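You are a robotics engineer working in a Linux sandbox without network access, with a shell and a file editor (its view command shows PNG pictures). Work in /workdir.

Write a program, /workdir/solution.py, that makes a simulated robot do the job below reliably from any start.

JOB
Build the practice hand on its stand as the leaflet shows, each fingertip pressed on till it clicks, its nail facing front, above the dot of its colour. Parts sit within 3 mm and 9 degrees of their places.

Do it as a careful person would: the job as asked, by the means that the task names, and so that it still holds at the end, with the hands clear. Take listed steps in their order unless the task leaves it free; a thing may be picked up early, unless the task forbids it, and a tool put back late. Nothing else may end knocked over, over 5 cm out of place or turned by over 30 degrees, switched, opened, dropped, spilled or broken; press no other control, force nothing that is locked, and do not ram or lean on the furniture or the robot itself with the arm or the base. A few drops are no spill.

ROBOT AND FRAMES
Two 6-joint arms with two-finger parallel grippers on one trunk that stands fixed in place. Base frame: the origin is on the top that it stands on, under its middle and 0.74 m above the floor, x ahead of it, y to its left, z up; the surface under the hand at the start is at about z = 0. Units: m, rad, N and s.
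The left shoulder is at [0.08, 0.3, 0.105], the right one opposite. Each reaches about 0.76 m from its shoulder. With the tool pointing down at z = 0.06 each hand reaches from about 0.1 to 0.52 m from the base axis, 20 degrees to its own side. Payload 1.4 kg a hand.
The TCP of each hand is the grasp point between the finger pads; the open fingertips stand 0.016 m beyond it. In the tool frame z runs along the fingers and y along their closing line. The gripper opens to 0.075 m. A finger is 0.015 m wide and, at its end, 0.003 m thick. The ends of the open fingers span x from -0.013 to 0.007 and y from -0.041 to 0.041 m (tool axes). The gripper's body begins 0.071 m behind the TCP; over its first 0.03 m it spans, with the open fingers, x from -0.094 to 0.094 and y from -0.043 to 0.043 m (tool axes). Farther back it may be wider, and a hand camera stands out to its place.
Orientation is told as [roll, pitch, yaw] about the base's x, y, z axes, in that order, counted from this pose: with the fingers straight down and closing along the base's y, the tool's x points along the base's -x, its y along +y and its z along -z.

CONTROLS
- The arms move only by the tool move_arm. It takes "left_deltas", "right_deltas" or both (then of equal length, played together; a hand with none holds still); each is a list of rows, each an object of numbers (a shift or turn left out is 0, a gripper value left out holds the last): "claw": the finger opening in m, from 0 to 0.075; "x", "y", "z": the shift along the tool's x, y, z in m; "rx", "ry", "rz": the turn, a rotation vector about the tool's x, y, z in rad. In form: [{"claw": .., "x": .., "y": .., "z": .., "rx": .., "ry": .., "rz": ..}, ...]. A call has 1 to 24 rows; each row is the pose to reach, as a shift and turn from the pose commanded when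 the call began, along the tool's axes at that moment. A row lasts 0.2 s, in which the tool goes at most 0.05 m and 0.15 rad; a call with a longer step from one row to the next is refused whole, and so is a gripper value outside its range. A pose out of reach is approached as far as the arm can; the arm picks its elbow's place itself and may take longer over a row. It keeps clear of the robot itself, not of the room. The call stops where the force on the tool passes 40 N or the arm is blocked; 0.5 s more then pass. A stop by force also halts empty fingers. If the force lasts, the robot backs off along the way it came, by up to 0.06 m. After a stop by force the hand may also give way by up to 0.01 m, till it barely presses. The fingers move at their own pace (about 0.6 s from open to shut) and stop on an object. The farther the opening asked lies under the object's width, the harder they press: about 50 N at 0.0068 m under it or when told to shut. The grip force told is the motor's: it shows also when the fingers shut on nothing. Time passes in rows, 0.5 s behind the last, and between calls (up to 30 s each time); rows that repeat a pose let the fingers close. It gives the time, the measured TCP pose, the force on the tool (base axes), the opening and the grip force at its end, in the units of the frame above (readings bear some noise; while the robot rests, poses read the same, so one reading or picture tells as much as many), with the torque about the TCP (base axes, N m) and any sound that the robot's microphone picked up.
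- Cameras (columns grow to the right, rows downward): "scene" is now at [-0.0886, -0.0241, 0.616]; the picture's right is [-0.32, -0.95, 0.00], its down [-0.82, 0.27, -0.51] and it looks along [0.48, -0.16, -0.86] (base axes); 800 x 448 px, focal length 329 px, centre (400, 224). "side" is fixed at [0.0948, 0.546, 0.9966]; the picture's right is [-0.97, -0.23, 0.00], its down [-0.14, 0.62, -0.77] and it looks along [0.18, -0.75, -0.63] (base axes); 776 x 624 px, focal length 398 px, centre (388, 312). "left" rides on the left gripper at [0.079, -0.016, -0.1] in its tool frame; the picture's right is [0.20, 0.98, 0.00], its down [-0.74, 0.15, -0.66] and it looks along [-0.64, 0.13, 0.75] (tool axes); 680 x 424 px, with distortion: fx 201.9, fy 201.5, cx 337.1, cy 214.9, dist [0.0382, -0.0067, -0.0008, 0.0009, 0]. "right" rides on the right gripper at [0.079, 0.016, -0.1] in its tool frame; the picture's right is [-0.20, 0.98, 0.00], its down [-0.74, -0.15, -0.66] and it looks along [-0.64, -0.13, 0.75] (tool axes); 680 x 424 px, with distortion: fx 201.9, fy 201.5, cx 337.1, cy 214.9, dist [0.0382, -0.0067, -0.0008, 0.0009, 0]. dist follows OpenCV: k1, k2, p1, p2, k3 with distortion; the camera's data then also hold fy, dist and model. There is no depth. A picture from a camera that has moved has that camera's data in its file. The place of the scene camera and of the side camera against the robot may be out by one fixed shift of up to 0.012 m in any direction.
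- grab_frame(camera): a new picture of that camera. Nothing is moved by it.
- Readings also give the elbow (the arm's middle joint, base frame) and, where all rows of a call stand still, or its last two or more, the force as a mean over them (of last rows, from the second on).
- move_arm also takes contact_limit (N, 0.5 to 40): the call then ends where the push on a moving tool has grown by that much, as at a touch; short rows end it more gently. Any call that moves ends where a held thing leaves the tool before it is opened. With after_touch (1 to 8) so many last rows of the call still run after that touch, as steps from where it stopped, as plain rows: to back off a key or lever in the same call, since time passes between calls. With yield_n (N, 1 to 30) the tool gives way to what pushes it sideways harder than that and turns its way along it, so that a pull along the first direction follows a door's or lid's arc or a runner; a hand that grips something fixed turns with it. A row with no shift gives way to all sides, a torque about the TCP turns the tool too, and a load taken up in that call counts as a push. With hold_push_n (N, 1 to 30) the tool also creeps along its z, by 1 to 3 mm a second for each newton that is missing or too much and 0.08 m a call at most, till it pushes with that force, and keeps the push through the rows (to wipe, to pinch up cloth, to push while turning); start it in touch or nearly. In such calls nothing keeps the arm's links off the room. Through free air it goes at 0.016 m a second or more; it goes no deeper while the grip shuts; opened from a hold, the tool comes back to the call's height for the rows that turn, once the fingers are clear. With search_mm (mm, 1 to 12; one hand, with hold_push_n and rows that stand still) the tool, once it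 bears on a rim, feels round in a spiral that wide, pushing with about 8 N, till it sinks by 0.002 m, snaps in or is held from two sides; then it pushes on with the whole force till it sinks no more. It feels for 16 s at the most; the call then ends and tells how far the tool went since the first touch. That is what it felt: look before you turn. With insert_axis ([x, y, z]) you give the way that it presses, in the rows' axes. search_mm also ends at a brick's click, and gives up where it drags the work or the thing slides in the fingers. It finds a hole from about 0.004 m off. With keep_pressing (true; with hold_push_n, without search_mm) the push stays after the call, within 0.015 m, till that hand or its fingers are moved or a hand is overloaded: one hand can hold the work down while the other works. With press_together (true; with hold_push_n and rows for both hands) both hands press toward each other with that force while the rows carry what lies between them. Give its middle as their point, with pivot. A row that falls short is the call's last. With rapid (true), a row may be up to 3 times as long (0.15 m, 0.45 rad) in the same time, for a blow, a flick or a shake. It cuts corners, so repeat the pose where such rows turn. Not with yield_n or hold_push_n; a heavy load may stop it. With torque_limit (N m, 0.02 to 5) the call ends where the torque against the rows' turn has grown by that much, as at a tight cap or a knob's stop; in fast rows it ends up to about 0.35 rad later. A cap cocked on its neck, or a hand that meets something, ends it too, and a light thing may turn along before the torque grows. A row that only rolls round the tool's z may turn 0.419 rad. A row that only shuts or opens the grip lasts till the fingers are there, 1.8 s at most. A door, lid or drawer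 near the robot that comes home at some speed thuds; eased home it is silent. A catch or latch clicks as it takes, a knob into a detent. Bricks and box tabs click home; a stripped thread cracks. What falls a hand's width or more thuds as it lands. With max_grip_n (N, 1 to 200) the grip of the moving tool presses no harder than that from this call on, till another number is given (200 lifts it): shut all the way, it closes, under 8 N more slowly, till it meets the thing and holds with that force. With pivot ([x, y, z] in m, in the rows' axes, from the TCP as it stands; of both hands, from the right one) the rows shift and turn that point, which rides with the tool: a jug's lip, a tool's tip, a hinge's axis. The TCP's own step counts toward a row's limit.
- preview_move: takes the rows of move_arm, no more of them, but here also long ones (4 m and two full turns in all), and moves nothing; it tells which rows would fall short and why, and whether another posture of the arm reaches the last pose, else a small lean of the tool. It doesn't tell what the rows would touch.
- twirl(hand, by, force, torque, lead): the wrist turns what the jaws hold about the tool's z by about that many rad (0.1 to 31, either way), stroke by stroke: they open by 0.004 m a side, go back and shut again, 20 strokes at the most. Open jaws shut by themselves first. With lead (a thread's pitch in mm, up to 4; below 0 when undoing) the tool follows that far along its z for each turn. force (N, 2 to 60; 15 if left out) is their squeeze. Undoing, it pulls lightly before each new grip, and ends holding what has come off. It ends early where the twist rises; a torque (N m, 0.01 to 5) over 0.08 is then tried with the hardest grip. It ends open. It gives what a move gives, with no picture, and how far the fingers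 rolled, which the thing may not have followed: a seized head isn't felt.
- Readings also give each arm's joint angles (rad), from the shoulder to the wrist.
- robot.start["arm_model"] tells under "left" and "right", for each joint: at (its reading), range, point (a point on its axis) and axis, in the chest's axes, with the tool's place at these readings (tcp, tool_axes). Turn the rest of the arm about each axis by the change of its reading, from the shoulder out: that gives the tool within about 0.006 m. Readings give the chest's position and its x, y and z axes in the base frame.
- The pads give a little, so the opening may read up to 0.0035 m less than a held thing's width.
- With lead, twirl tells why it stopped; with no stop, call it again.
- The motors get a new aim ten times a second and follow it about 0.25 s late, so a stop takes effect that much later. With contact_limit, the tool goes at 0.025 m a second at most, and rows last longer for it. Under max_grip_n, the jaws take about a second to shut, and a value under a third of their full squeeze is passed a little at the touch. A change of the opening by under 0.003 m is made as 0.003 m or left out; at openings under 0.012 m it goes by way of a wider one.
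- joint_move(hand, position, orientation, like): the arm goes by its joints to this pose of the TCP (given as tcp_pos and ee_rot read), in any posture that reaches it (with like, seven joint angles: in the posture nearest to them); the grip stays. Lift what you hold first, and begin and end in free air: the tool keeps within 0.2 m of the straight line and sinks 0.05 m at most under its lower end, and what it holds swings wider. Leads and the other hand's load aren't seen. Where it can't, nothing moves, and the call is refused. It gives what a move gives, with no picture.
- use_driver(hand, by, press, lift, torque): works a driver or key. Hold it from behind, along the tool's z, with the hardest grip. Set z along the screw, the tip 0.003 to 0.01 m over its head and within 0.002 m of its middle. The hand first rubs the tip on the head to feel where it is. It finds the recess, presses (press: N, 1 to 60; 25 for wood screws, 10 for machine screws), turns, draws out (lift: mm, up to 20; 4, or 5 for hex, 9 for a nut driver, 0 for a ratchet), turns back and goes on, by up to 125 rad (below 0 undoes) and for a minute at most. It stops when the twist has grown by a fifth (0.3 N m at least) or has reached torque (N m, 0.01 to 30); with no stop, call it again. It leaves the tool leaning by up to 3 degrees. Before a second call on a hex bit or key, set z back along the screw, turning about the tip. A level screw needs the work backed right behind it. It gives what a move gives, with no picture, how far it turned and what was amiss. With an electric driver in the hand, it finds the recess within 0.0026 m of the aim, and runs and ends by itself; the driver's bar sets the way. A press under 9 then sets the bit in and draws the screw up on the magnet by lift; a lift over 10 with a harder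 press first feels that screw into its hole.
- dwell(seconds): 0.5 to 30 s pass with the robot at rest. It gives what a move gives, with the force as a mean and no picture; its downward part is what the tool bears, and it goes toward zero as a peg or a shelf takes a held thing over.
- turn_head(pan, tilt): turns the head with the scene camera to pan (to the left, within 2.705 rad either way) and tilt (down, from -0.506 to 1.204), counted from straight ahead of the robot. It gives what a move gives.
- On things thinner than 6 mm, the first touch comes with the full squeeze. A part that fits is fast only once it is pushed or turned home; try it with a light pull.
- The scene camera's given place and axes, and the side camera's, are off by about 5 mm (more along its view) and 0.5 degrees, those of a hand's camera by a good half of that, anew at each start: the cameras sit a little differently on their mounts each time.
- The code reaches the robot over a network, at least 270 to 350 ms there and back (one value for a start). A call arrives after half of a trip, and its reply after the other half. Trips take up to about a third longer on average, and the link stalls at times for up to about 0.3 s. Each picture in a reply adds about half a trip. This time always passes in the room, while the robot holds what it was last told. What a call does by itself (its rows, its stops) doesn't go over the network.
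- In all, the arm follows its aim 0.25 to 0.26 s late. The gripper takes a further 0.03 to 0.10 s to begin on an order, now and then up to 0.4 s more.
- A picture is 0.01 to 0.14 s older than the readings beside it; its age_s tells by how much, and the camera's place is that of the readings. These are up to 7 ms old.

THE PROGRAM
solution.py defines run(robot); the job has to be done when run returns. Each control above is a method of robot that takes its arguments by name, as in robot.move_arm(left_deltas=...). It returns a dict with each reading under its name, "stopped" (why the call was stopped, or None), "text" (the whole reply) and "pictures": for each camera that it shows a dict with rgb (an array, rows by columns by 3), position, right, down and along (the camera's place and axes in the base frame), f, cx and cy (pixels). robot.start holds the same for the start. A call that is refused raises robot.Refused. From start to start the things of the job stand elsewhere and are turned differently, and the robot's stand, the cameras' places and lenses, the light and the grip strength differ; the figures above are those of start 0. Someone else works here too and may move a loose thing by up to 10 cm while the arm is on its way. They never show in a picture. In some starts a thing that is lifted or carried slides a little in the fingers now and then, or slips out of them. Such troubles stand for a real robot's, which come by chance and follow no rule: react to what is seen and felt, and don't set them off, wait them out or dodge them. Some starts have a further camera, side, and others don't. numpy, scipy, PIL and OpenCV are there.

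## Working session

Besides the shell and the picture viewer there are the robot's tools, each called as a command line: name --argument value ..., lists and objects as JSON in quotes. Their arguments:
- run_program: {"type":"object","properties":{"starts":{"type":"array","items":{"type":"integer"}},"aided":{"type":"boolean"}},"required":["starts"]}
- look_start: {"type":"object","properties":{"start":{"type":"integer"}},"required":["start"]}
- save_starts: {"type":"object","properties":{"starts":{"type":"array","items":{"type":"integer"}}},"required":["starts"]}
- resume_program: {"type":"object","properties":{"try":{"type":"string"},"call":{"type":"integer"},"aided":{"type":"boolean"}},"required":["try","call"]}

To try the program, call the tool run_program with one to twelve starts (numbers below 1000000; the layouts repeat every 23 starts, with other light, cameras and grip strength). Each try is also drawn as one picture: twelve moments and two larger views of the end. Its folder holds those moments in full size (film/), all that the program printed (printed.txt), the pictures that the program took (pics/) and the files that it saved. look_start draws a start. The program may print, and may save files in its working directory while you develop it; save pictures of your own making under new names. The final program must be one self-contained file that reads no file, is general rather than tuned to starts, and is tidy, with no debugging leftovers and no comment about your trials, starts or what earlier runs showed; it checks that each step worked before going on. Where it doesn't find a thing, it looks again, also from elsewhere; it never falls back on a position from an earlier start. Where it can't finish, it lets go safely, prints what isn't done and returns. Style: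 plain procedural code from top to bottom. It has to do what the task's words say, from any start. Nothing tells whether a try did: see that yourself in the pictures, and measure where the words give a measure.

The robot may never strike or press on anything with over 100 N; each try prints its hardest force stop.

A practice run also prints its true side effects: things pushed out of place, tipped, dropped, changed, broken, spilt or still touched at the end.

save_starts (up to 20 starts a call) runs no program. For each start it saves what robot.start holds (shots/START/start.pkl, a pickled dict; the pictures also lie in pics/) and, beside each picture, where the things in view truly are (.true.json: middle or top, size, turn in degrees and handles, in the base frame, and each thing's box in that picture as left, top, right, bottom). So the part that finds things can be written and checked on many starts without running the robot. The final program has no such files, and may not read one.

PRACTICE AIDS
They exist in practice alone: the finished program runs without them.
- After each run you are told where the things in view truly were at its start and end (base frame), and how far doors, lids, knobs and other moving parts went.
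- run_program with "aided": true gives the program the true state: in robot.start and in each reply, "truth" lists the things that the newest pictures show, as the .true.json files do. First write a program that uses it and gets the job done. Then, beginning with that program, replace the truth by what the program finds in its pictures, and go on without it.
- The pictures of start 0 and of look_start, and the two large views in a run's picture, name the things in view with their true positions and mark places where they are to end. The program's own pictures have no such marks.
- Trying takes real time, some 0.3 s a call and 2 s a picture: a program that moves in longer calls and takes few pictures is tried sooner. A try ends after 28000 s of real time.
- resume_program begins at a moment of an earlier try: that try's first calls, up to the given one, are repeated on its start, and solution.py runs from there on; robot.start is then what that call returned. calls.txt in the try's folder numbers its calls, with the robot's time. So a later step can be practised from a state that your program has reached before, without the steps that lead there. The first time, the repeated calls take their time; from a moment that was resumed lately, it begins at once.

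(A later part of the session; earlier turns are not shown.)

run_program --starts '[179,185,186,190,192,195,200,201]'

```text
start 179: the program ran to its end; ended at 1486 s after 658 calls; force stops 0; side effects: none; picture: runs/052_start179/film.png
truly, at the start (base frame, m): hand stand middle [0.435, -0.219, 0.012], turned 3.0 degrees; practice little finger middle [0.12, -0.127, 0.033], turned 135.0 degrees; wrist piece middle [0.644, -0.414, 0.033], turned 125.0 degrees; palm piece middle [0.558, -0.474, 0.055], turned 125.0 degrees; practice finger middle [0.175, -0.182, 0.041], turned 135.0 degrees; practice long finger middle [0.093, -0.1, 0.047], turned 135.0 degrees; practice finger middle [0.065, -0.072, 0.041], turned 135.0 degrees; practice thumb middle [0.321, -0.069, 0.027], turned 62.0 degrees; blue fingertip middle [0.219, -0.084, 0.034], turned 135.0 degrees; teal fingertip middle [0.136, -0.001, 0.034], turned 135.0 degrees; yellow fingertip middle [0.246, -0.111, 0.034], turned 135.0 degrees; pink fingertip middle [0.164, -0.029, 0.034], turned 135.0 degrees; red fingertip middle [0.194, -0.043, 0.026], turned -81.0 degrees; practice hand leaflet middle [0.319, -0.517, 0.133], turned 135.0 degrees; palm holder middle [0.6, -0.445, 0.01], turned 125.0 degrees; finger holder middle [0.156, -0.092, 0.012], turned 135.0 degrees
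truly, at the end (base frame, m): hand stand middle [0.435, -0.219, 0.012], turned 3.0 degrees; practice little finger middle [0.401, -0.213, 0.163], turned 4.0 degrees; wrist piece middle [0.434, -0.211, 0.037], turned -176.0 degrees; palm piece middle [0.446, -0.21, 0.097], turned 4.0 degrees; practice finger middle [0.422, -0.211, 0.171], turned 4.0 degrees; practice long finger middle [0.444, -0.21, 0.177], turned 4.0 degrees; practice finger middle [0.466, -0.208, 0.171], turned 4.0 degrees; practice thumb middle [0.494, -0.207, 0.129], turned 4.0 degrees; blue fingertip middle [0.401, -0.213, 0.2], turned 5.0 degrees; teal fingertip middle [0.422, -0.212, 0.216], turned 3.0 degrees; yellow fingertip middle [0.444, -0.21, 0.228], turned 3.0 degrees; pink fingertip middle [0.466, -0.209, 0.216], turned 2.0 degrees; red fingertip middle [0.494, -0.207, 0.164], turned -2.0 degrees; practice hand leaflet middle [0.319, -0.517, 0.133], turned 135.0 degrees

start 185: the program ran to its end; ended at 1682 s after 729 calls; force stops 0; side effects: none; picture: runs/052_start185/film.png
truly, at the start (base frame, m): hand stand middle [0.139, 0.06, 0.012], turned 4.0 degrees; practice little finger middle [0.321, -0.217, 0.033], turned -87.0 degrees; wrist piece middle [0.228, 0.294, 0.033], turned -96.0 degrees; palm piece middle [0.333, 0.283, 0.055], turned -96.0 degrees; practice finger middle [0.316, -0.139, 0.041], turned -87.0 degrees; practice long finger middle [0.323, -0.256, 0.047], turned -87.0 degrees; practice finger middle [0.326, -0.295, 0.041], turned -87.0 degrees; practice thumb middle [0.201, -0.404, 0.01], turned 16.0 degrees; blue fingertip middle [0.218, -0.184, 0.034], turned -87.0 degrees; teal fingertip middle [0.225, -0.301, 0.034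], turned -87.0 degrees; yellow fingertip middle [0.216, -0.145, 0.034], turned -87.0 degrees; pink fingertip middle [0.223, -0.262, 0.034], turned -87.0 degrees; red fingertip middle [0.221, -0.223, 0.034], turned -87.0 degrees; palm holder middle [0.283, 0.289, 0.01], turned -96.0 degrees; finger holder middle [0.271, -0.22, 0.012], turned -87.0 degrees; practice hand leaflet middle [0.525, 0.14, 0.133], turned -90.0 degrees
truly, at the end (base frame, m): hand stand middle [0.139, 0.06, 0.012], turned 4.0 degrees; practice little finger middle [0.105, 0.065, 0.163], turned 4.0 degrees; wrist piece middle [0.139, 0.068, 0.037], turned -176.0 degrees; palm piece middle [0.151, 0.068, 0.097], turned 4.0 degrees; practice finger middle [0.127, 0.067, 0.171], turned 4.0 degrees; practice long finger middle [0.149, 0.068, 0.177], turned 4.0 degrees; practice finger middle [0.171, 0.07, 0.171], turned 5.0 degrees; practice thumb middle [0.199, 0.072, 0.129], turned -176.0 degrees; blue fingertip middle [0.105, 0.065, 0.2], turned 1.0 degrees; teal fingertip middle [0.127, 0.066, 0.216], turned 7.0 degrees; yellow fingertip middle [0.149, 0.068, 0.228], turned 5.0 degrees; pink fingertip middle [0.171, 0.07, 0.217], turned 8.0 degrees; red fingertip middle [0.198, 0.072, 0.165], turned 4.0 degrees; purple t-shirt middle [0.399, -0.556, 0.046], its own corners (two of the hem, then the upper outer ends) [[0.497, -0.599, 0.002], [0.465, -0.58, 0.002], [0.495, -0.517, 0.031], [0.494, -0.53, 0.004]], the middle of its top edge [0.34, -0.535, 0.079], 12% lying open
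truly, parts that move: nail drill bit turns from 0 (shut) to 360 (open) degrees: -0 at the start, -0 to -0 on the way, -0 at the end

start 186: the program ran to its end; ended at 1107 s after 523 calls; force stops 0; side effects: none; picture: runs/052_start186/film.png
truly, at the start (base frame, m): hand stand middle [0.395, -0.277, 0.012], turned 116.0 degrees; practice little finger middle [0.12, -0.127, 0.033], turned 135.0 degrees; wrist piece middle [0.685, -0.43, 0.033], turned 138.0 degrees; palm piece middle [0.614, -0.507, 0.055], turned 138.0 degrees; practice finger middle [0.175, -0.182, 0.041], turned 135.0 degrees; practice long finger middle [0.093, -0.1, 0.047], turned 135.0 degrees; practice finger middle [0.065, -0.072, 0.041], turned 135.0 degrees; practice thumb middle [0.018, -0.141, 0.027], turned 97.0 degrees; blue fingertip middle [0.219, -0.084, 0.034], turned 135.0 degrees; teal fingertip middle [0.136, -0.001, 0.034], turned 135.0 degrees; yellow fingertip middle [0.246, -0.111, 0.034], turned 135.0 degrees; pink fingertip middle [0.164, -0.029, 0.034], turned 135.0 degrees; red fingertip middle [0.191, -0.056, 0.034], turned 135.0 degrees; practice hand leaflet middle [0.283, -0.591, 0.133], turned 143.0 degrees; palm holder middle [0.648, -0.47, 0.01], turned 138.0 degrees; finger holder middle [0.156, -0.092, 0.012], turned 135.0 degrees
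truly, at the end (base frame, m): hand stand middle [0.395, -0.277, 0.012], turned 116.0 degrees; practice little finger middle [0.403, -0.311, 0.163], turned 116.0 degrees; wrist piece middle [0.388, -0.281, 0.037], turned 116.0 degrees; palm piece middle [0.382, -0.27, 0.097], turned 116.0 degrees; practice finger middle [0.393, -0.291, 0.171], turned 116.0 degrees; practice long finger middle [0.383, -0.272, 0.177], turned -63.0 degrees; practice finger middle [0.373, -0.252, 0.171], turned 117.0 degrees; practice thumb middle [0.361, -0.227, 0.129], turned 116.0 degrees; blue fingertip middle [0.403, -0.311, 0.201], turned 117.0 degrees; teal fingertip middle [0.393, -0.291, 0.216], turned 119.0 degrees; yellow fingertip middle [0.384, -0.271, 0.228], turned 117.0 degrees; pink fingertip middle [0.374, -0.252, 0.216], turned 118.0 degrees; red fingertip middle [0.361, -0.227, 0.164], turned 118.0 degrees; practice hand leaflet middle [0.283, -0.591, 0.133], turned 143.0 degrees

start 190: the program ran to its end; ended at 1612 s after 725 calls; force stops 0; side effects: none; picture: runs/052_start190/film.png
truly, at the start (base frame, m): hand stand middle [0.247, -0.209, 0.012], turned 75.0 degrees; practice little finger middle [0.355, -0.475, 0.033], turned -90.0 degrees; wrist piece middle [0.205, 0.099, 0.033], turned -93.0 degrees; palm piece middle [0.31, 0.093, 0.055], turned -93.0 degrees; practice finger middle [0.355, -0.397, 0.041], turned -90.0 degrees; practice long finger middle [0.355, -0.514, 0.047], turned -90.0 degrees; practice finger middle [0.355, -0.553, 0.041], turned -90.0 degrees; practice thumb middle [0.442, -0.527, 0.027], turned 161.0 degrees; blue fingertip middle [0.255, -0.436, 0.034], turned -90.0 degrees; teal fingertip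 middle [0.255, -0.553, 0.034], turned -90.0 degrees; yellow fingertip middle [0.255, -0.397, 0.034], turned -90.0 degrees; pink fingertip middle [0.236, -0.507, 0.024], turned -153.0 degrees; red fingertip middle [0.255, -0.475, 0.034], turned -90.0 degrees; finger holder middle [0.305, -0.475, 0.012], turned -90.0 degrees; palm holder middle [0.26, 0.097, 0.01], turned -93.0 degrees; panel holder middle [0.23, -0.645, -0.202], turned -90.0 degrees
truly, at the end (base frame, m): hand stand middle [0.247, -0.209, 0.012], turned 75.0 degrees; practice little finger middle [0.23, -0.238, 0.163], turned -105.0 degrees; wrist piece middle [0.239, -0.207, 0.037], turned -106.0 degrees; palm piece middle [0.243, -0.195, 0.097], turned 74.0 degrees; practice finger middle [0.236, -0.217, 0.171], turned -106.0 degrees; practice long finger middle [0.242, -0.197, 0.177], turned 75.0 degrees; practice finger middle [0.248, -0.175, 0.171], turned 74.0 degrees; practice thumb middle [0.256, -0.148, 0.129], turned -106.0 degrees; blue fingertip middle [0.231, -0.239, 0.2], turned 84.0 degrees; teal fingertip middle [0.237, -0.217, 0.216], turned 74.0 degrees; yellow fingertip middle [0.242, -0.196, 0.229], turned 76.0 degrees; pink fingertip middle [0.249, -0.175, 0.216], turned 78.0 degrees; red fingertip middle [0.257, -0.148, 0.165], turned 72.0 degrees; finger holder middle [0.305, -0.475, 0.012], turned -90.0 degrees
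truly, parts that move: nail drill bit turns from 0 (shut) to 360 (open) degrees: -0 at the start, -0 to -0 on the way, -0 at the end

start 192: the program ran to its end; ended at 1466 s after 642 calls; force stops 0; side effects: none; picture: runs/052_start192/film.png
truly, at the start (base frame, m): hand stand middle [0.319, -0.213, 0.012], turned 123.0 degrees; practice little finger middle [0.12, -0.127, 0.033], turned 135.0 degrees; wrist piece middle [0.531, -0.332, 0.031], turned -29.0 degrees; palm piece middle [0.438, -0.417, 0.016], turned -115.0 degrees; practice finger middle [0.175, -0.182, 0.041], turned 135.0 degrees; practice long finger middle [0.093, -0.1, 0.047], turned 135.0 degrees; practice finger middle [0.065, -0.072, 0.041], turned 135.0 degrees; practice thumb middle [0.175, -0.234, 0.027], turned -86.0 degrees; blue fingertip middle [0.219, -0.084, 0.034], turned 135.0 degrees; teal fingertip middle [0.136, -0.001, 0.034], turned 135.0 degrees; yellow fingertip middle [0.246, -0.111, 0.034], turned 135.0 degrees; pink fingertip middle [0.164, -0.029, 0.034], turned 135.0 degrees; red fingertip middle [0.191, -0.056, 0.034], turned 135.0 degrees; practice hand leaflet middle [0.303, -0.547, 0.133], turned 141.0 degrees; palm holder middle [0.615, -0.425, 0.01], turned 152.0 degrees; finger holder middle [0.156, -0.092, 0.012], turned 135.0 degrees
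truly, at the end (base frame, m): hand stand middle [0.319, -0.213, 0.012], turned 123.0 degrees; practice little finger middle [0.33, -0.245, 0.163], turned 123.0 degrees; wrist piece middle [0.312, -0.217, 0.037], turned -57.0 degrees; palm piece middle [0.305, -0.207, 0.097], turned 123.0 degrees; practice finger middle [0.318, -0.227, 0.171], turned 123.0 degrees; practice long finger middle [0.306, -0.209, 0.177], turned -57.0 degrees; practice finger middle [0.294, -0.19, 0.171], turned 123.0 degrees; practice thumb middle [0.279, -0.167, 0.129], turned -57.0 degrees; blue fingertip middle [0.33, -0.245, 0.2], turned 124.0 degrees; teal fingertip middle [0.318, -0.227, 0.217], turned 124.0 degrees; yellow fingertip middle [0.306, -0.208, 0.229], turned 124.0 degrees; pink fingertip middle [0.294, -0.19, 0.216], turned 123.0 degrees; red fingertip middle [0.28, -0.166, 0.164], turned 124.0 degrees; practice hand leaflet middle [0.303, -0.547, 0.133], turned 141.0 degrees

start 195: the program ran to its end; ended at 1444 s after 652 calls; force stops 0; side effects: none; picture: runs/052_start195/film.png
truly, at the start (base frame, m): hand stand middle [0.208, 0.058, 0.012], turned 32.0 degrees; practice little finger middle [0.305, -0.225, 0.033], turned -90.0 degrees; wrist piece middle [0.154, 0.179, 0.031], turned 4.0 degrees; palm piece middle [0.324, 0.306, 0.055], turned -81.0 degrees; practice finger middle [0.305, -0.147, 0.041], turned -90.0 degrees; practice long finger middle [0.305, -0.264, 0.047], turned -90.0 degrees; practice finger middle [0.305, -0.303, 0.041], turned -90.0 degrees; practice thumb middle [0.39, -0.184, 0.027], turned 150.0 degrees; blue fingertip middle [0.205, -0.186, 0.034], turned -90.0 degrees; teal fingertip middle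 [0.219, -0.317, 0.024], turned -82.0 degrees; yellow fingertip middle [0.205, -0.147, 0.034], turned -90.0 degrees; pink fingertip middle [0.205, -0.264, 0.034], turned -90.0 degrees; red fingertip middle [0.205, -0.225, 0.034], turned -90.0 degrees; palm holder middle [0.274, 0.299, 0.01], turned -81.0 degrees; practice hand leaflet middle [0.525, 0.14, 0.133], turned -90.0 degrees; finger holder middle [0.255, -0.225, 0.012], turned -90.0 degrees
truly, at the end (base frame, m): hand stand middle [0.208, 0.058, 0.012], turned 32.0 degrees; practice little finger middle [0.175, 0.046, 0.163], turned -148.0 degrees; wrist piece middle [0.204, 0.064, 0.037], turned -148.0 degrees; palm piece middle [0.215, 0.071, 0.097], turned 32.0 degrees; practice finger middle [0.194, 0.058, 0.171], turned -149.0 degrees; practice long finger middle [0.213, 0.07, 0.177], turned -148.0 degrees; practice finger middle [0.232, 0.082, 0.171], turned -148.0 degrees; practice thumb middle [0.255, 0.096, 0.129], turned -148.0 degrees; blue fingertip middle [0.175, 0.046, 0.201], turned 33.0 degrees; teal fingertip middle [0.195, 0.058, 0.216], turned 32.0 degrees; yellow fingertip middle [0.213, 0.069, 0.228], turned 33.0 degrees; pink fingertip middle [0.232, 0.081, 0.216], turned 29.0 degrees; red fingertip middle [0.255, 0.096, 0.165], turned 35.0 degrees; purple t-shirt middle [0.399, -0.556, 0.046], its own corners (two of the hem, then the upper outer ends) [[0.497, -0.599, 0.002], [0.465, -0.58, 0.002], [0.495, -0.517, 0.031], [0.494, -0.53, 0.004]], the middle of its top edge [0.34, -0.535, 0.079], 12% lying open
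truly, parts that move: nail drill bit turns from 0 (shut) to 360 (open) degrees: -0 at the start, -0 to -0 on the way, -0 at the end

start 200: the program ran to its end; ended at 1442 s after 708 calls; force stops 0; side effects: none; picture: runs/052_start200/film.png
truly, at the start (base frame, m): hand stand middle [0.428, -0.238, 0.012], turned -159.0 degrees; practice little finger middle [0.113, -0.124, 0.033], turned 137.0 degrees; wrist piece middle [0.637, -0.324, 0.019], turned 103.0 degrees; palm piece middle [0.476, -0.489, 0.055], turned 137.0 degrees; practice finger middle [0.17, -0.177, 0.041], turned 137.0 degrees; practice long finger middle [0.084, -0.098, 0.047], turned 137.0 degrees; practice finger middle [0.055, -0.072, 0.041], turned 137.0 degrees; practice thumb middle [0.141, -0.151, 0.031], turned 137.0 degrees; blue fingertip middle [0.209, -0.077, 0.034], turned 137.0 degrees; teal fingertip middle [0.123, 0.002, 0.034], turned 137.0 degrees; yellow fingertip middle [0.238, -0.104, 0.034], turned 137.0 degrees; pink fingertip middle [0.152, -0.024, 0.034], turned 137.0 degrees; red fingertip middle [0.181, -0.051, 0.034], turned 137.0 degrees; palm holder middle [0.51, -0.453, 0.01], turned 137.0 degrees; practice hand leaflet middle [0.255, -0.541, 0.133], turned 136.0 degrees; finger holder middle [0.147, -0.088, 0.012], turned 137.0 degrees
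truly, at the end (base frame, m): hand stand middle [0.428, -0.238, 0.012], turned -159.0 degrees; practice little finger middle [0.462, -0.233, 0.163], turned 20.0 degrees; wrist piece middle [0.431, -0.245, 0.037], turned 20.0 degrees; palm piece middle [0.419, -0.249, 0.097], turned -160.0 degrees; practice finger middle [0.441, -0.241, 0.171], turned -160.0 degrees; practice long finger middle [0.42, -0.248, 0.177], turned 20.0 degrees; practice finger middle [0.4, -0.256, 0.171], turned 21.0 degrees; practice thumb middle [0.374, -0.266, 0.129], turned 20.0 degrees; blue fingertip middle [0.462, -0.233, 0.2], turned -158.0 degrees; teal fingertip middle [0.441, -0.24, 0.216], turned -157.0 degrees; yellow fingertip middle [0.42, -0.248, 0.228], turned -158.0 degrees; pink fingertip middle [0.4, -0.256, 0.216], turned -161.0 degrees; red fingertip middle [0.374, -0.265, 0.164], turned -158.0 degrees; practice hand leaflet middle [0.255, -0.541, 0.133], turned 136.0 degrees

start 201: the program ran to its end; ended at 1489 s after 630 calls; force stops 0; side effects: none; picture: runs/052_start201/film.png
truly, at the start (base frame, m): hand stand middle [0.403, -0.253, 0.012], turned 156.0 degrees; practice little finger middle [0.12, -0.127, 0.033], turned 135.0 degrees; wrist piece middle [0.604, -0.438, 0.033], turned 139.0 degrees; palm piece middle [0.535, -0.517, 0.055], turned 139.0 degrees; practice finger middle [0.175, -0.182, 0.041], turned 135.0 degrees; practice long finger middle [0.093, -0.1, 0.047], turned 135.0 degrees; practice finger middle [0.065, -0.072, 0.041], turned 135.0 degrees; practice thumb middle [0.058, -0.147, 0.026], turned 167.0 degrees; blue fingertip middle [0.228, -0.074, 0.024], turned -157.0 degrees; teal fingertip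 middle [0.136, -0.001, 0.034], turned 135.0 degrees; yellow fingertip middle [0.275, -0.114, 0.024], turned 90.0 degrees; red fingertip middle [0.191, -0.056, 0.034], turned 135.0 degrees; palm holder middle [0.568, -0.48, 0.01], turned 139.0 degrees; practice hand leaflet middle [0.266, -0.583, 0.133], turned 141.0 degrees; finger holder middle [0.156, -0.092, 0.012], turned 135.0 degrees
truly, at the end (base frame, m): hand stand middle [0.403, -0.253, 0.012], turned 156.0 degrees; practice little finger middle [0.431, -0.273, 0.163], turned -23.0 degrees; wrist piece middle [0.4, -0.26, 0.037], turned 156.0 degrees; palm piece middle [0.389, -0.255, 0.097], turned 156.0 degrees; practice finger middle [0.411, -0.264, 0.171], turned 156.0 degrees; practice long finger middle [0.391, -0.256, 0.177], turned -23.0 degrees; practice finger middle [0.37, -0.247, 0.171], turned -24.0 degrees; practice thumb middle [0.345, -0.236, 0.129], turned -24.0 degrees; blue fingertip middle [0.431, -0.273, 0.201], turned 159.0 degrees; teal fingertip middle [0.411, -0.264, 0.216], turned 156.0 degrees; yellow fingertip middle [0.391, -0.255, 0.228], turned 156.0 degrees; pink fingertip middle [0.37, -0.246, 0.217], turned 157.0 degrees; red fingertip middle [0.345, -0.235, 0.165], turned 156.0 degrees; practice hand leaflet middle [0.266, -0.583, 0.133], turned 141.0 degrees
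```

```bash
cd /workdir; python3 lg.py 052 | cut -c1-900 | head -70
```

```text
## 052_start179 miss[thumb, red tip]; ID red tip 4/88; ID thumb 4/0; wrist R t55 p180 1.2 L2 W3; palm R t50 p180 Nup > R t30 p180 Nup > R t15 p-0 15.2; palm R t25 p180 Nup > R t10 p-0 8.4; palm R t10 p-0 0.9 L2; thumb R t25 p-0 0.9; little R t30 p-0 0.8; ring R t20 p-0 0.7; index R t30 p-0 0.7; long R t30 p-0 0.8; red L t100 p-90 stud > R t25 p-0 9.9 5N(-4,-2); red R t25 p-0 2.5 e5.3/5.5 snap 20N(1,0); blue R t20 p-0 1.6 e4.7/5.1 snap 18.5N(-2,0); teal R t25 p-0 1.9 e4.2/4.4 snap 14N(-1,-1); pink R t30 p-0 2.1 e4.9/4.7 snap 27.5N(-0,1); yellow R t30 p-0 2.2 e4.0/4.1 snap 12.5N(-1,0); miss[]; BUILT
   END cpu 125 call 658
## 052_start185 miss[thumb]; ID None 4; ID thumb 4/89; wrist L t10 p180 0.6; palm L t15 p-0 0.9; thumb R t90 p90 Nlie > R t55 p90 Nup > R t25 p180 14.7; thumb R t55 p90 Nup > R t25 p-0 9.1; thumb R t25 p-0 1.0; little R t30 p90 0.8; ring R t30 p90 1.4; index R t30 p90 0.7; long R t30 p90 1.9; red L t35 p-0 3.3 e5.1/5.4 32N(-3,-0)
   TROUBLE RuntimeError('the red tip does not click') work:133>build:97>move_part:83>move_part:83>press:90>press:222 cpu 133 call 386
   miss[]; miss[]; red L t15 p-0 2.0 
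   TROUBLE RuntimeError('the red tip is not where it was') work:133>build:97>move_part:83>move_part:75>grasp:55>make_sure:21 cpu 145 call 431
   miss[]; miss[]; red L t45 p-90 2.8 e5.2/4.8 snap 18.5N(2,1); blue R t20 p90 2.6 e5.0/5.0 snap 24.5N(-0,-2); teal R t5 p-0 Nup > R t25 p90 5.9; teal R t25 p90 2.9 e4.9/4.7 snap 17N(-0,-1); pink R t-0 p90 Nup > R t25 p90 5.7; pink R t25 p90 2.7 e4.5/4.2 snap 15.5N(-0,-3); yellow R t30 p90 2.8 e5.6/5.5 snap 21.5N(-1,-2); miss[]; BUILT
   END cpu 190 call 729
## 052_start186 miss[thumb]; ID thumb 4/0; wrist R t60 p180 1.2; palm R t50 p180 1.1 L2; thumb R t10 p-15 2.4; little R t25 p-90 0.9; ring R t30 p-165 1.5; index R t25 p-90 0.7; long R t35 p15 1.8; red R t45 p-90 3.1 e4.7/5.7 snap 20N(3,0); blue R t20 p-90 2.5 e4.9/5.3 snap 14N(-0,-1); teal R t25 p-90 2.8 e5.7/6.0 snap 23N(1,1); pink R t20 p-90 2.9 e4.7/5.1 snap 18.5N(1,1); yellow R t30 p-90 2.9 e5.9/5.8 snap 15.5N(1,1); miss[]; BUILT
   END cpu 89 call 523
## 052_start190 miss[thumb, pink tip]; ID thumb 4/0; ID None 4; ID pink tip 4/91; wrist R t20 p180 0.5 L4; palm L t-5 p-0 psock > R t30 p-0 5.2; palm R t30 p-0 0.7; thumb R t20 p-0 0.9; little R t30 p90 1.0; ring R t25 p165 1.3; index R t25 p-0 0.7; long R t30 p-0 1.3 W1; red R t15 p-0 1.4 e4.1/5.7 snap 17N(2,0); blue R t5 p-0 Nup > R t40 p-75 9.7; blue R t40 p-75 6.6 e4.2/5.1 snap 14N(-2,1); teal R t35 p-15 stud > L t60 p180 8.5 5N(1,-0); teal L t60 p180 3.1 e5.2/5.2 snap 18.5N(1,-0); pink R t-80 p90 Nlie > L t60 p-90 13.3; pink L t60 p-90 5.3 e5.2/5.0 snap 15.5N(1,1); yellow R t-0 p-0 Nup > L t55 p180 8.8; yellow L t55 p180 5.8 W2 e6.2/4.9 snap 17N(1,1); miss[]; BUILT
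   END cpu 144 call 725
## 052_start192 miss[wrist, palm, thumb]; ID palm 4/92; ID wrist 4/8; ID thumb 4/0; wrist R t15 p-0 0.5 L4 W1; palm R t-90 p90 wlie > L t45 p180 11.7; palm L t45 p180 4.8 W4; thumb R t10 p-0 1.5; little R t20 p-90 0.9; ring R t30 p-165 1.7; index R t25 p-90 0.7; long R t30 p30 2.3; red L t40 p180 2.5 e3.9/4.6 snap 14N(3,0); blue R t20 p-90 2.4 W1 e5.9/6.0 snap 20N(0,1); teal R t20 p-90 2.5 e5.8/5.8 snap 14N(-1,-0); pink R t20 p-90 2.7 e5.3/5.1 snap 15.5N(1,1); yellow R t-5 p-90 Nup > R t25 p-90 5.9; yellow R t25 p-90 2.8 e5.2/5.3 snap 21.5N(0,0); miss[]; BUILT
   END cpu 121 call 642
## 052_start195 miss[wrist, thumb, teal tip]; ID thumb 4/0; ID wrist 4/8; ID None 4; ID teal tip 4/91; wrist L t10 p-0 0.5 L4; palm L t10 p180 0.8 S!; thumb R t25 p180 1.0; little R t20 p180 0.8; ring R t25 p180 0.8; index R t30 p180 0.7; long R t30 p180 1.0; red R t30 p90 5.9 e4.5/4.7 snap 17N(-0,-0); blue R t25 p90 2.8 e4.4/4.7 snap 24.5N(0,-2); teal R t-100 p90 Nlie > L t55 p-90 12.4; teal L t45 p-90 3.7 W1 e6.0/6.3 snap 21.5N(0,1); pink R t5 p-0 Nup > R t35 p-0 5.3; pink R t35 p-0 2.3 W2 e6.2/5.8 snap 24.5N(0,0); yellow R t45 p90 3.4 e6.2/5.6 snap 21.5N(-0,-2); miss[]; BUILT
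   END cpu 137 call 652
## 052_start200 miss[wrist]; ID wrist 4/95; wrist R t130 p90 Nlie > R t55 p90 Nup > R t20 p-0 14.7 S!; wrist R t60 p90 Nup > R t20 p180 6.1 S!; wrist R t20 p180 0.5 L14; palm R t30 p180 0.6; thumb R t20 p-0 1.0; little R t30 p-0 0.8; ring R t25 p180 1.0; index R t25 p-0 0.6; long R t30 p-0 0.9; red R t15 p180 1.9 e3.7/5.3 snap 14N(2,0); blue R t30 p180 2.5 e5.9/5.8 snap 21.5N(1,-0); teal R t5 p-90 Nup > R t30 p180 5.1; teal R t30 p180 2.2 e5.7/6.0 snap 21.5N(1,-0); pink R t25 p-165 5.1 e5.3/5.0 snap 24.5N(-0,0); yellow R t30 p180 2.3 e5.1/5.4 snap 23N(1,-1); miss[]; BUILT
   END cpu 107 call 708
## 052_start201 miss[thumb, yellow tip, blue tip]; ID blue tip 4/81; ID yellow tip 4/92; ID thumb 4/89; wrist R t40 p180 0.7; palm R t40 p180 0.7 L2; thumb L t-55 p75 Nup > R t20 p-0 12.4; thumb R t20 p-0 0.9; little R t30 p-0 0.8; ring R t25 p180 1.0; index R t25 p-0 0.7 L2; long R t30 p-0 1.0 S!; red R t20 p180 2.1 e3.9/4.9 snap 23N(4,-1); blue R t-90 p105 Nlie > R t55 p-90 16.7; blue R t50 p-90 3.8 L2 e5.8/6.0 snap 24.5N(-1,0); teal R t25 p-165 5.6 e4.4/4.3 snap 15.5N(1,1); pink R t45 p-90 3.7 e5.8/5.6 snap 15.5N(2,1); yellow R t70 p-90 7.5 e5.2/5.2 snap 15.5N(0,1); miss[]; BUILT
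   END cpu 232 call 630
```

```bash
cd /workdir && awk '/PLAN blue/,/RESULT blue tip SEAT/' runs/052_start190/log.txt | cut -c1-200 | sed 's/leae [0-9]* //;s/finr [0-9]* //'
```

```text
PLAN blue tip R t5 p-0 Nup > R t40 p-75 SEAT 9.7 cpu 92 call 421
  look 98 <lambda>? yelw 53 teat 51 blut 54 
  look 99 grasp? pint 64 yelw 57 teat 55 blut 59 
    trim 0 -0.6 0.7 0.4 1.0 1.8 0.6
  look 100 grasp pint 54 yelw 58 teat 58 blut 54 
    trim 0 -0.4 0.1 0.3 1.3 -2.8 1.5
  look 101 grasp pint 54 yelw 58 teat 32 blut 55 | -0.3 0.1 0.1 -7.8 8.1 -1.9
   grasped F -0 -1 0 gap 13.9 of 14.5
  look 102 lift? pint 55 yelw 57 teat 38 blut 65 | -0.1 -0.1 -0.0 -1.4 -1.2 -4.6
  look 103 check? palh 82 blut 59 | 0.1 -0.1 -0.1 -7.0 -5.5 1.3
  look 104 land palh 83 blut 58 | 0.1 -0.1 -0.0 -5.2 -6.7 1.9
    trim 1 1.0 -0.7 -0.3 -9.3 2.4 -2.4
  look 105 land palh 85 blut 61 | 0.0 -0.0 -0.0 -2.7 -2.6 0.9
    trim 0 1.2 -0.4 1.8 -2.4 -3.4 -1.9
   land 0.0 0.0 : 1.4 -0.7 0.3 -4.1 -3.2 -1.9 F -3 -3 0 gap 13.6
  look 106 let_go? palh 72 blut 56 
RESULT blue tip Nup False 0.2 -0.7 0.1 -0.3 0.6 -8.7 cpu 94 call 448
PLAN blue tip R t40 p-75 SEAT 6.6 cpu 98 call 448
  look 107 <lambda>? sta 63 palh 73 blut 62 
  look 108 grasp? sta 58 palh 65 blut 44 
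   search blue tip False
    trim 1 0.1 0.6 -0.3 -7.0 4.8 2.1
  look 109 grasp sta 41 palh 66 blut 48 
    trim 2 -0.2 -0.6 -0.3 -6.7 10.5 10.8
  look 110 grasp sta 47 palh 67 blut 32 | -0.9 0.1 0.0 -3.0 18.0 0.1
   grasped F 0 2 -0 gap 13.9 of 15.0
  look 111 lift? sta 69 palh 62 blut 50 | -0.1 0.3 -0.2 1.0 6.3 4.7
  look 112 check? sta 96 pal 71 thu 79 ind 55 lonf 51 rinf 50 lite 59 redi 28 yelw 74 teat 79 blut 46 | -0.1 0.2 0.1 -0.5 -3.4 -0.6
  look 113 check? sta 96 pal 71 thu 76 ind 55 lonf 56 rinf 50 lite 61 redi 29 yelw 76 teat 81 blut 48 | -0.0 0.2 0.1 -0.3 -0.6 -2.8
  look 114 land sta 96 pal 62 thu 72 ind 52 lonf 50 rinf 44 lite 54 redi 27 yelw 82 teat 76 blut 55 | -0.0 0.2 0.1 -1.1 -0.6 1.0
    trim 2 0.0 0.3 0.2 0.4 2.6 4.0
  look 115 land sta 95 pal 70 thu 69 ind 54 lonf 51 rinf 48 lite 52 redi 27 yelw 77 teat 82 blut 49 | -0.0 0.2 0.1 -0.2 0.3 -3.3
    trim 1 -0.1 0.2 0.7 -1.6 -3.9 -12.5
   land 0.0 0.0 : 0.4 -0.9 -2.2 7.8 6.5 -16.6 F 0 0 -1 gap 13.9
   push 1.8 2N : 0.4 -1.5 5.4 -17.3 -17.5 -17.8 F 1 -0 8 gap 13.9
   push 3.4 5N : 0.5 -2.9 4.2 -13.1 -12.8 -22.6 F -1 2 6 gap 13.9
  look 116 engaged sta 97 pal 68 thu 65 ind 53 lonf 58 rinf 47 lite 54 redi 28 yelw 80 teat 80 blut 39 | -0.0 0.1 0.1 -2.1 -1.2 7.4
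   engaged 0.5 -2.9 4.2 -13.1 -12.8 -22.6 seen 0.7 -2.1 5.1 -21.5 -29.2 -3.7
   push 2.2 6.5N : 1.7 -1.8 4.1 -12.2 -10.1 -17.2 F 3 -2 9 gap 13.9
   push 2.1 8N : 0.5 -0.9 3.8 -14.2 -11.8 -15.5 F 3 -1 11 gap 13.9
   push 1.8 9.5N : -0.4 -0.8 3.4 -13.1 -8.9 -16.4 F 1 0 12 gap 13.9
   push 1.4 11N : -1.1 0.2 1.9 -10.9 -6.3 -13.9 F 3 -1 14 gap 13.9
   push -0.1 12.5N : -1.3 0.4 1.3 -9.6 -3.0 -15.9 F 3 -2 16 gap 13.9
   ! call 485 move_arm None ['heard: snap']
   push -0.7 14N : -1.5 0.6 -1.3 -5.5 1.7 -15.6 F 2 -1 17 gap 13.9
  look 117 let_go? sta 95 pal 71 thu 65 ind 58 lonf 56 rinf 45 lite 65 redi 25 yelw 74 teat 78 blut 50 
RESULT blue tip SEAT True -0.0 -0.0 0.1 0.7 -2.8 0.7 cpu 102 call 489
```

```bash
cd /workdir && awk '/PLAN pink/,/RESULT pink tip SEAT/' runs/051_start166/log.txt | cut -c1-200 | tail -32; echo; awk '/PLAN red/,/RESULT red tip SEAT/' runs/052_start179/log.txt | cut -c1-200 | tail -26
```

```text
  look 144 grasp palh 73 pint 52 
    trim 1 0.3 0.2 -0.4 10.6 0.6 -0.9
  look 145 grasp palh 76 pint 64 | -0.2 -0.2 0.0 -9.7 1.5 1.1
   grasped F 1 -3 0 gap 14.7 of 16.0
  look 146 lift? palh 75 pint 67 | -0.1 -0.1 -0.0 -3.0 12.0 0.5
  look 147 check? leae 49 finr 87 palh 67 pal 73 thu 82 ind 69 lonf 44 rinf 48 lite 69 redi 56 pint 61 teat 57 blut 48 | 0.1 -0.1 0.2 1.1 3.7 2.5
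  look 148 check? leae 49 finr 86 palh 83 pal 76 thu 82 ind 69 lonf 44 rinf 52 lite 70 redi 54 pint 67 teat 62 blut 47 | -0.1 -0.1 0.1 -6.4 8.1 -5.9
  look 149 land leae 51 finr 89 palh 92 pal 78 thu 79 ind 65 lonf 52 rinf 67 lite 80 redi 53 pint 65 teat 57 blut 58 | 0.0 -0.1 0.0 -1.2 0.4 1.5
    trim 3 0.3 0.4 0.1 0.3 -2.1 -0.6
  look 150 land leae 49 finr 91 palh 81 pal 67 thu 79 ind 69 lonf 59 rinf 57 lite 86 redi 56 pint 62 teat 65 blut 55 | 0.0 -0.1 0.0 -6.3 -1.2 6.1
    trim 4 0.2 0.2 0.6 -5.0 -8.9 0.1
   land -0.0 0.0 : 3.1 -3.4 -0.4 -7.0 -9.7 1.1 F 3 -2 -1 gap 14.7
  look 151 land leae 39 finr 67 palh 70 pal 78 thu 78 ind 67 lonf 49 rinf 68 lite 86 redi 57 pint 65 teat 61 blut 56 | -0.0 0.1 -0.1 7.8 -1.4 -1.6
    trim 3 -0.5 -0.1 0.2 1.5 2.1 -7.0
  look 152 land leae 49 finr 88 palh 87 pal 72 thu 70 ind 67 lonf 52 rinf 68 lite 82 redi 56 pint 62 teat 64 blut 54 | -0.0 -0.2 0.0 -1.5 1.3 0.6
    trim 2 0.0 0.2 0.2 4.5 3.9 -2.0
   land -0.0 0.0 : 1.3 -0.7 -2.7 12.4 11.1 -1.7 F -1 -1 -1 gap 14.7
   push 1.3 2N : 2.1 -2.9 5.2 -20.3 -21.8 -7.0 F -2 1 7 gap 14.7
   push 3.2 5N : 3.3 -3.0 4.6 -16.9 -20.4 -4.1 F 1 -0 6 gap 14.7
  look 153 engaged leae 37 finr 84 palh 74 pal 75 thu 79 ind 77 lonf 53 rinf 68 lite 78 redi 53 pint 57 teat 59 blut 48 | 0.0 -0.2 -0.0 -9.4 0.3 0.9
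   engaged 3.3 -3.0 4.6 -16.9 -20.4 -4.1 seen 0.1 -2.0 6.0 -38.4 -45.2 -8.3
   push 2.6 6.5N : 3.6 -2.9 4.2 -16.1 -22.4 -4.7 F -0 1 9 gap 14.7
   push 2.2 8N : 2.4 -1.0 3.3 -10.7 -19.5 -5.1 F 1 2 11 gap 14.7
   push 1.3 9.5N : 1.5 0.1 2.8 -9.7 -19.4 -2.7 F 0 2 13 gap 14.7
   push 0.8 11N : 1.6 0.2 2.2 -7.6 -18.4 -1.1 F 2 1 13 gap 14.7
   push 0.2 12.5N : 1.8 0.4 1.7 -6.6 -19.4 -1.3 F 1 2 15 gap 14.7
   push -0.3 14N : 1.2 0.5 0.5 -5.4 -15.4 -3.3 F 1 2 17 gap 14.7
   push -1.5 15.5N : 1.1 1.0 -0.9 -3.8 -12.5 -2.7 F 2 2 18 gap 14.7
   ! call 637 move_arm None ['heard: snap']
   push -2.9 17N : -1.4 1.2 -3.4 -4.3 -2.6 -8.2 F 1 3 20 gap 14.7
  look 154 let_go? leae 48 finr 85 palh 85 pal 64 thu 76 ind 82 lonf 60 rinf 50 lite 65 redi 59 pint 64 teat 64 blut 56 
RESULT pink tip SEAT True 0.1 -0.1 0.2 5.9 15.9 11.5 cpu 112 call 641

   push 3.2 5N : -3.9 -2.5 3.5 -5.8 -7.5 -10.9 F 1 -1 8 gap 17.5
  look 102 let_go? leae 19 pal 61 thu 66 ind 73 lonf 77 rinf 62 lite 44 redi 68 
RESULT red tip stud False 0.2 0.1 5.9 38.7 7.2 4.5 cpu 101 call 440
PLAN red tip R t25 p-0 SEAT 2.5 cpu 102 call 440
  look 103 <lambda>? sta 81 palh 79 pal 58 lonf 50 rinf 61 lite 60 
  look 104 grasp? sta 93 palh 86 pal 66 lonf 35 rinf 65 lite 27 
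    trim 1 1.0 0.4 0.8 -20.0 -0.5 5.0
  look 105 grasp sta 98 palh 88 pal 67 lonf 39 rinf 58 lite 17 redi 76 
    trim 1 0.5 0.2 1.9 -12.3 10.9 4.0
  look 106 grasp sta 98 palh 88 pal 72 lonf 46 rinf 44 lite 34 | -0.0 -0.0 0.0 0.1 0.2 -0.7
   grasped F 3 1 1 gap 17.6 of 18.0
  look 107 engaged sta 99 palh 88 pal 71 lonf 44 rinf 44 lite 49 | -0.0 0.0 0.0 0.1 0.1 -0.2
   engaged 0.2 0.5 5.3 34.9 4.6 1.5 seen -0.1 0.4 5.5 39.6 2.1 0.8
   push 3.3 6.5N : -0.2 -0.1 4.7 24.1 -5.7 0.3 F 9 1 9 gap 17.6
   push 2.7 8N : -0.4 -0.2 4.5 22.2 -7.9 1.4 F 9 1 10 gap 17.6
   push 2.5 9.5N : -1.0 -0.3 4.5 20.3 -7.9 0.4 F 7 1 10 gap 17.6
   push 2.5 11N : -1.2 -0.4 4.2 20.5 -4.8 1.2 F 4 -0 9 gap 17.6
   push 2.2 12.5N : 1.5 0.0 2.5 21.5 -14.6 1.1 F 6 0 12 gap 17.6
   push 0.5 14N : 1.2 0.3 2.2 19.9 -13.9 1.2 F 3 -1 10 gap 17.6
   push 0.2 15.5N : 1.7 0.1 1.6 20.2 -15.2 1.2 F 4 -0 13 gap 17.6
   push -0.4 17N : 1.9 0.1 1.1 19.5 -14.7 0.7 F 2 -1 12 gap 17.6
   push -0.9 18.5N : 2.2 0.2 1.2 19.6 -16.8 0.7 F 3 -0 15 gap 17.6
   ! call 468 move_arm None ['heard: snap']
   push -0.8 20N : 1.0 0.0 -1.4 17.6 -10.1 1.2 F 3 -0 15 gap 17.6
  look 108 let_go? sta 95 palh 86 pal 65 lonf 40 rinf 64 lite 46 redi 79 
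RESULT red tip SEAT True -0.0 0.1 -0.0 -9.8 -1.9 0.9 cpu 104 call 472
```

```bash
cd /workdir && cat > t62.py <<'E'
import glob,re,collections,numpy as np
D=collections.defaultdict(list)
for f in sorted(glob.glob('runs/*/log.txt')):
    plan=None; L=open(f).read().split('\n')
    for i,l in enumerate(L):
        m=re.match(r'PLAN (\w+ ?\w*) ([LR]) t(-?\d+) p(-?\d+)',l)
        if m: plan=m.groups()
        m=re.search(r'grasped .* gap ([\d.]+) of ([\d.]+)',l)
        if m and plan and 'tip' in plan[0]:
            p=abs((int(plan[3])+90)%180-90); n=plan[0].split()[0]; n='mid' if n in('pink','teal','yellow') else n
            D[n,p].append(float(m.group(1)))
            if p%90:
                errs=[re.search(r'yaw (-?\d+)',x).group(1) for x in L[i-1:i+14] if 'ERR' in x]
                print(f.split('/')[1],plan,m.groups(),errs)
for k in sorted(D): print(k,len(D[k]),'%.2f %.2f'%(np.mean(D[k]),np.std(D[k])))
E
python3 t62.py
```

```text
034_start1 ('teal tip', 'R', '30', '45') ('17.1', '15.5') ['1', '0', '0', '0', '-0', '0', '-0']
034_start1 ('pink tip', 'R', '30', '30') ('15.4', '15.5') ['-6', '-5', '-5', '-4', '-5', '-4', '-4', '-5']
034_start3 ('teal tip', 'R', '50', '-75') ('14.9', '16.0') ['0', '0', '-5', '-5', '-3', '-3', '-3', '-2']
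035_start10 ('teal tip', 'R', '45', '30') ('14.4', '15.5') ['-16', '-15', '-13', '-12', '-11', '-10', '-10', '-9']
035_start10 ('pink tip', 'R', '55', '-75') ('14.4', '16.0') ['-1', '0', '-9', '-9', '-8', '-8', '1', '1', '1']
035_start11 ('pink tip', 'R', '25', '15') ('14.4', '15.5') ['-0', '-1', '0', '0', '0', '-0', '0', '-1']
038_start10 ('pink tip', 'R', '55', '-75') ('14.4', '16.0') ['0', '1', '-7', '-5', '-5']
038_start13 ('teal tip', 'R', '35', '15') ('14.7', '15.5') ['-0', '1', '1', '1', '2', '2', '2']
038_start13 ('yellow tip', 'R', '55', '-75') ('15.0', '16.0') ['1', '2', '-10', '-9', '-8']
038_start16 ('pink tip', 'R', '25', '-165') ('14.4', '15.5') ['-1', '-0', '1', '1', '1', '0', '0']
044_start15 ('blue tip', 'R', '25', '15') ('13.8', '14.5') ['-1', '-1', '-1', '-0', '-1', '-0', '-1']
045_start37 ('teal tip', 'L', '80', '-105') ('15.0', '16.0') ['1', '0', '1', '1', '1']
047_start118 ('teal tip', 'R', '55', '-75') ('14.8', '16.0') []
047_start128 ('yellow tip', 'R', '90', '-75') ('14.6', '16.0') []
048_start153 ('blue tip', 'R', '25', '15') ('13.8', '14.5') []
048_start154 ('pink tip', 'R', '25', '-165') ('14.3', '15.5') []
049_start155 ('teal tip', 'R', '25', '-165') ('14.5', '15.5') []
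051_start167 ('teal tip', 'R', '35', '-15') ('14.6', '15.5') []
051_start175 ('teal tip', 'L', '80', '-105') ('14.6', '16.0') []
052_start190 ('blue tip', 'R', '40', '-75') ('13.9', '15.0') []
052_start190 ('teal tip', 'R', '35', '-15') ('14.5', '15.5') []
052_start200 ('pink tip', 'R', '25', '-165') ('14.4', '15.5') []
052_start201 ('blue tip', 'R', '-90', '105') ('14.0', '15.0') []
052_start201 ('teal tip', 'R', '25', '-165') ('14.5', '15.5') []
('blue', 0) 45 14.05 0.19
('blue', 15) 2 13.80 0.00
('blue', 75) 2 13.95 0.05
('blue', 90) 29 14.16 0.15
('mid', 0) 116 14.73 0.22
('mid', 15) 9 14.48 0.11
('mid', 30) 2 14.90 0.50
('mid', 45) 1 17.10 0.00
('mid', 75) 8 14.71 0.23
('mid', 90) 117 14.92 0.23
('red', 0) 58 17.69 0.22
('red', 90) 15 18.07 0.21
```

```bash
cd /workdir && sed -e "s/if m and plan and 'tip' in plan\[0\]/if m and plan and 'tip' not in plan[0]/" -e "s/if p%90:/if p%90 and 'ERR' in L[i-1]:/" t62.py > t63.py && python3 t63.py | cut -c1-170
```

```text
034_start0 ('ring finger', 'R', '25', '165') ('15.6', '17.0') ['-0', '-0', '-0', '0', '-0', '1']
034_start0 ('long finger', 'R', '35', '-15') ('15.2', '16.0') ['1', '1', '0', '0', '0', '-0']
034_start0 ('little finger', 'R', '90', '-105') ('14.2', '15.5') ['-1', '-1', '-1', '-1', '-1']
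034_start0 ('little finger', 'R', '90', '-105') ('14.0', '15.5') ['-1', '-1', '-1', '-1', '-1']
034_start0 ('little finger', 'R', '45', '-105') ('14.2', '15.5') ['-0', '-0', '3', '3', '3', '3']
034_start0 ('little finger', 'R', '35', '-30') ('13.8', '15.0') ['3', '3', '3', '3', '2', '3']
034_start3 ('thumb', 'L', '70', '-135') ('19.5', '20.5') ['-1', '-1', '0', '0', '1', '1', '1', '1']
035_start11 ('index finger', 'R', '35', '165') ('15.2', '17.0') ['1', '1', '1', '1', '-0', '0']
035_start6 ('ring finger', 'R', '25', '165') ('15.2', '17.0') ['-0', '-0', '-0', '-1', '-0', '0']
035_start9 ('thumb', 'R', '15', '-15') ('19.0', '20.0') ['-2', '-1', '-1', '-1', '-1', '0']
035_start9 ('little finger', 'R', '30', '-105') ('13.7', '14.5') ['3', '3', '3', '2', '2', '2']
035_start9 ('ring finger', 'R', '35', '-150') ('15.0', '15.5') ['-0', '0', '-1', '-1', '-0', '-0']
038_start13 ('thumb', 'L', '90', '75') ('19.5', '21.0') ['-0', '0', '1', '0', '1']
038_start13 ('thumb', 'R', '45', '75') ('19.5', '21.0') ['0', '0', '2', '2', '1', '2']
038_start15 ('wrist', 'R', '45', '75') ('54.9', '55.0') ['-0', '0', '-1', '-1', '-0', '-1']
038_start5 ('thumb', 'R', '55', '-135') ('19.3', '20.5') ['-0', '0', '-1', '0', '-1']
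038_start5 ('thumb', 'L', '70', '-135') ('19.1', '20.5') ['1', '0', '-0', '-0', '-1', '-1']
044_start12 ('palm', 'R', '-60', '100') ('55.7', '55.0') ['-0', '-2', '-0', '0', '0', '-0', '0']
044_start20 ('palm', 'R', '-55', '100') ('54.7', '55.0') ['-0', '-0', '-1', '-1', '-0', '-0']
044_start20 ('thumb', 'R', '-5', '15') ('18.8', '20.5') ['6', '6', '5', '4', '5', '4']
044_start20 ('ring finger', 'R', '25', '-120') ('15.2', '16.0') ['1', '1', '0', '0', '-0', '1']
044_start20 ('long finger', 'R', '35', '30') ('14.9', '15.5') ['-1', '-1', '-1', '-1', '-2', '-2']
044_start21 ('thumb', 'R', '-40', '-150') ('19.6', '20.5') ['1', '1', '1', '2', '1', '2', '2', '2']
044_start5 ('thumb', 'R', '55', '-135') ('19.1', '20.5') ['1', '0', '0', '-0', '-1']
044_start5 ('thumb', 'L', '50', '-150') ('19.8', '20.5') ['1', '1', '2', '2', '3', '3']
044_start8 ('ring finger', 'R', '30', '-165') ('15.6', '16.0') ['0', '1', '1', '1', '1', '2']
044_start8 ('long finger', 'R', '30', '30') ('15.4', '15.5') ['0', '0', '1', '0', '-1', '-1']
045_start12 ('thumb', 'L', '30', '-30') ('19.8', '19.5') ['-2', '-2', '-2', '-1', '-1', '-1']
045_start28 ('thumb', 'R', '55', '45') ('19.4', '20.5') ['2', '1', '1', '1', '1']
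045_start28 ('thumb', 'L', '50', '30') ('19.8', '20.5') ['2', '1', '3', '3', '3', '3']
045_start37 ('thumb', 'R', '-5', '15') ('18.9', '20.5') ['1', '2', '1', '2', '2', '2']
045_start66 ('palm', 'R', '-50', '100') ('56.4', '55.0') ['-1', '-1']
046_start66 ('palm', 'R', '-45', '-95') ('54.6', '55.0') ['-1', '-0', '-1', '-0', '0']
046_start66 ('thumb', 'R', '25', '15') ('18.3', '19.0') ['2', '2', '0', '0', '1', '2', '1', '1']
046_start66 ('ring finger', 'R', '25', '-120') ('15.2', '16.0') ['2', '2', '2', '1', '1', '1']
046_start66 ('long finger', 'R', '35', '30') ('14.6', '15.5') ['-1', '-1', '-2', '-2', '-2', '-2']
('index', 0) 37 15.75 0.15
('index', 15) 1 15.20 0.00
('index', 90) 26 16.76 0.22
('little', 0) 35 13.88 0.14
('little', 30) 1 13.80 0.00
('little', 75) 5 14.04 0.19
('little', 90) 28 14.76 0.17
('long', 0) 41 15.31 0.27
('long', 15) 9 15.06 0.12
('long', 30) 6 14.82 0.30
('long', 90) 10 15.73 0.53
('palm', 0) 103 29.67 1.41
('palm', 80) 5 55.50 0.86
('palm', 85) 1 54.60 0.00
('palm', 90) 7 27.53 0.07
('ring', 0) 39 15.73 0.18
('ring', 15) 12 15.56 0.14
('ring', 30) 3 15.20 0.28
('ring', 60) 3 15.17 0.05
('ring', 90) 7 15.60 0.21
('thumb', 0) 49 18.88 0.30
('thumb', 15) 11 18.65 0.37
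('thumb', 30) 7 19.71 0.11
('thumb', 45) 10 19.33 0.16
('thumb', 75) 4 19.40 0.12
('thumb', 90) 11 20.15 0.11
('wrist', 0) 69 37.04 0.81
('wrist', 75) 2 54.90 0.00
('wrist', 90) 20 55.72 0.82
```

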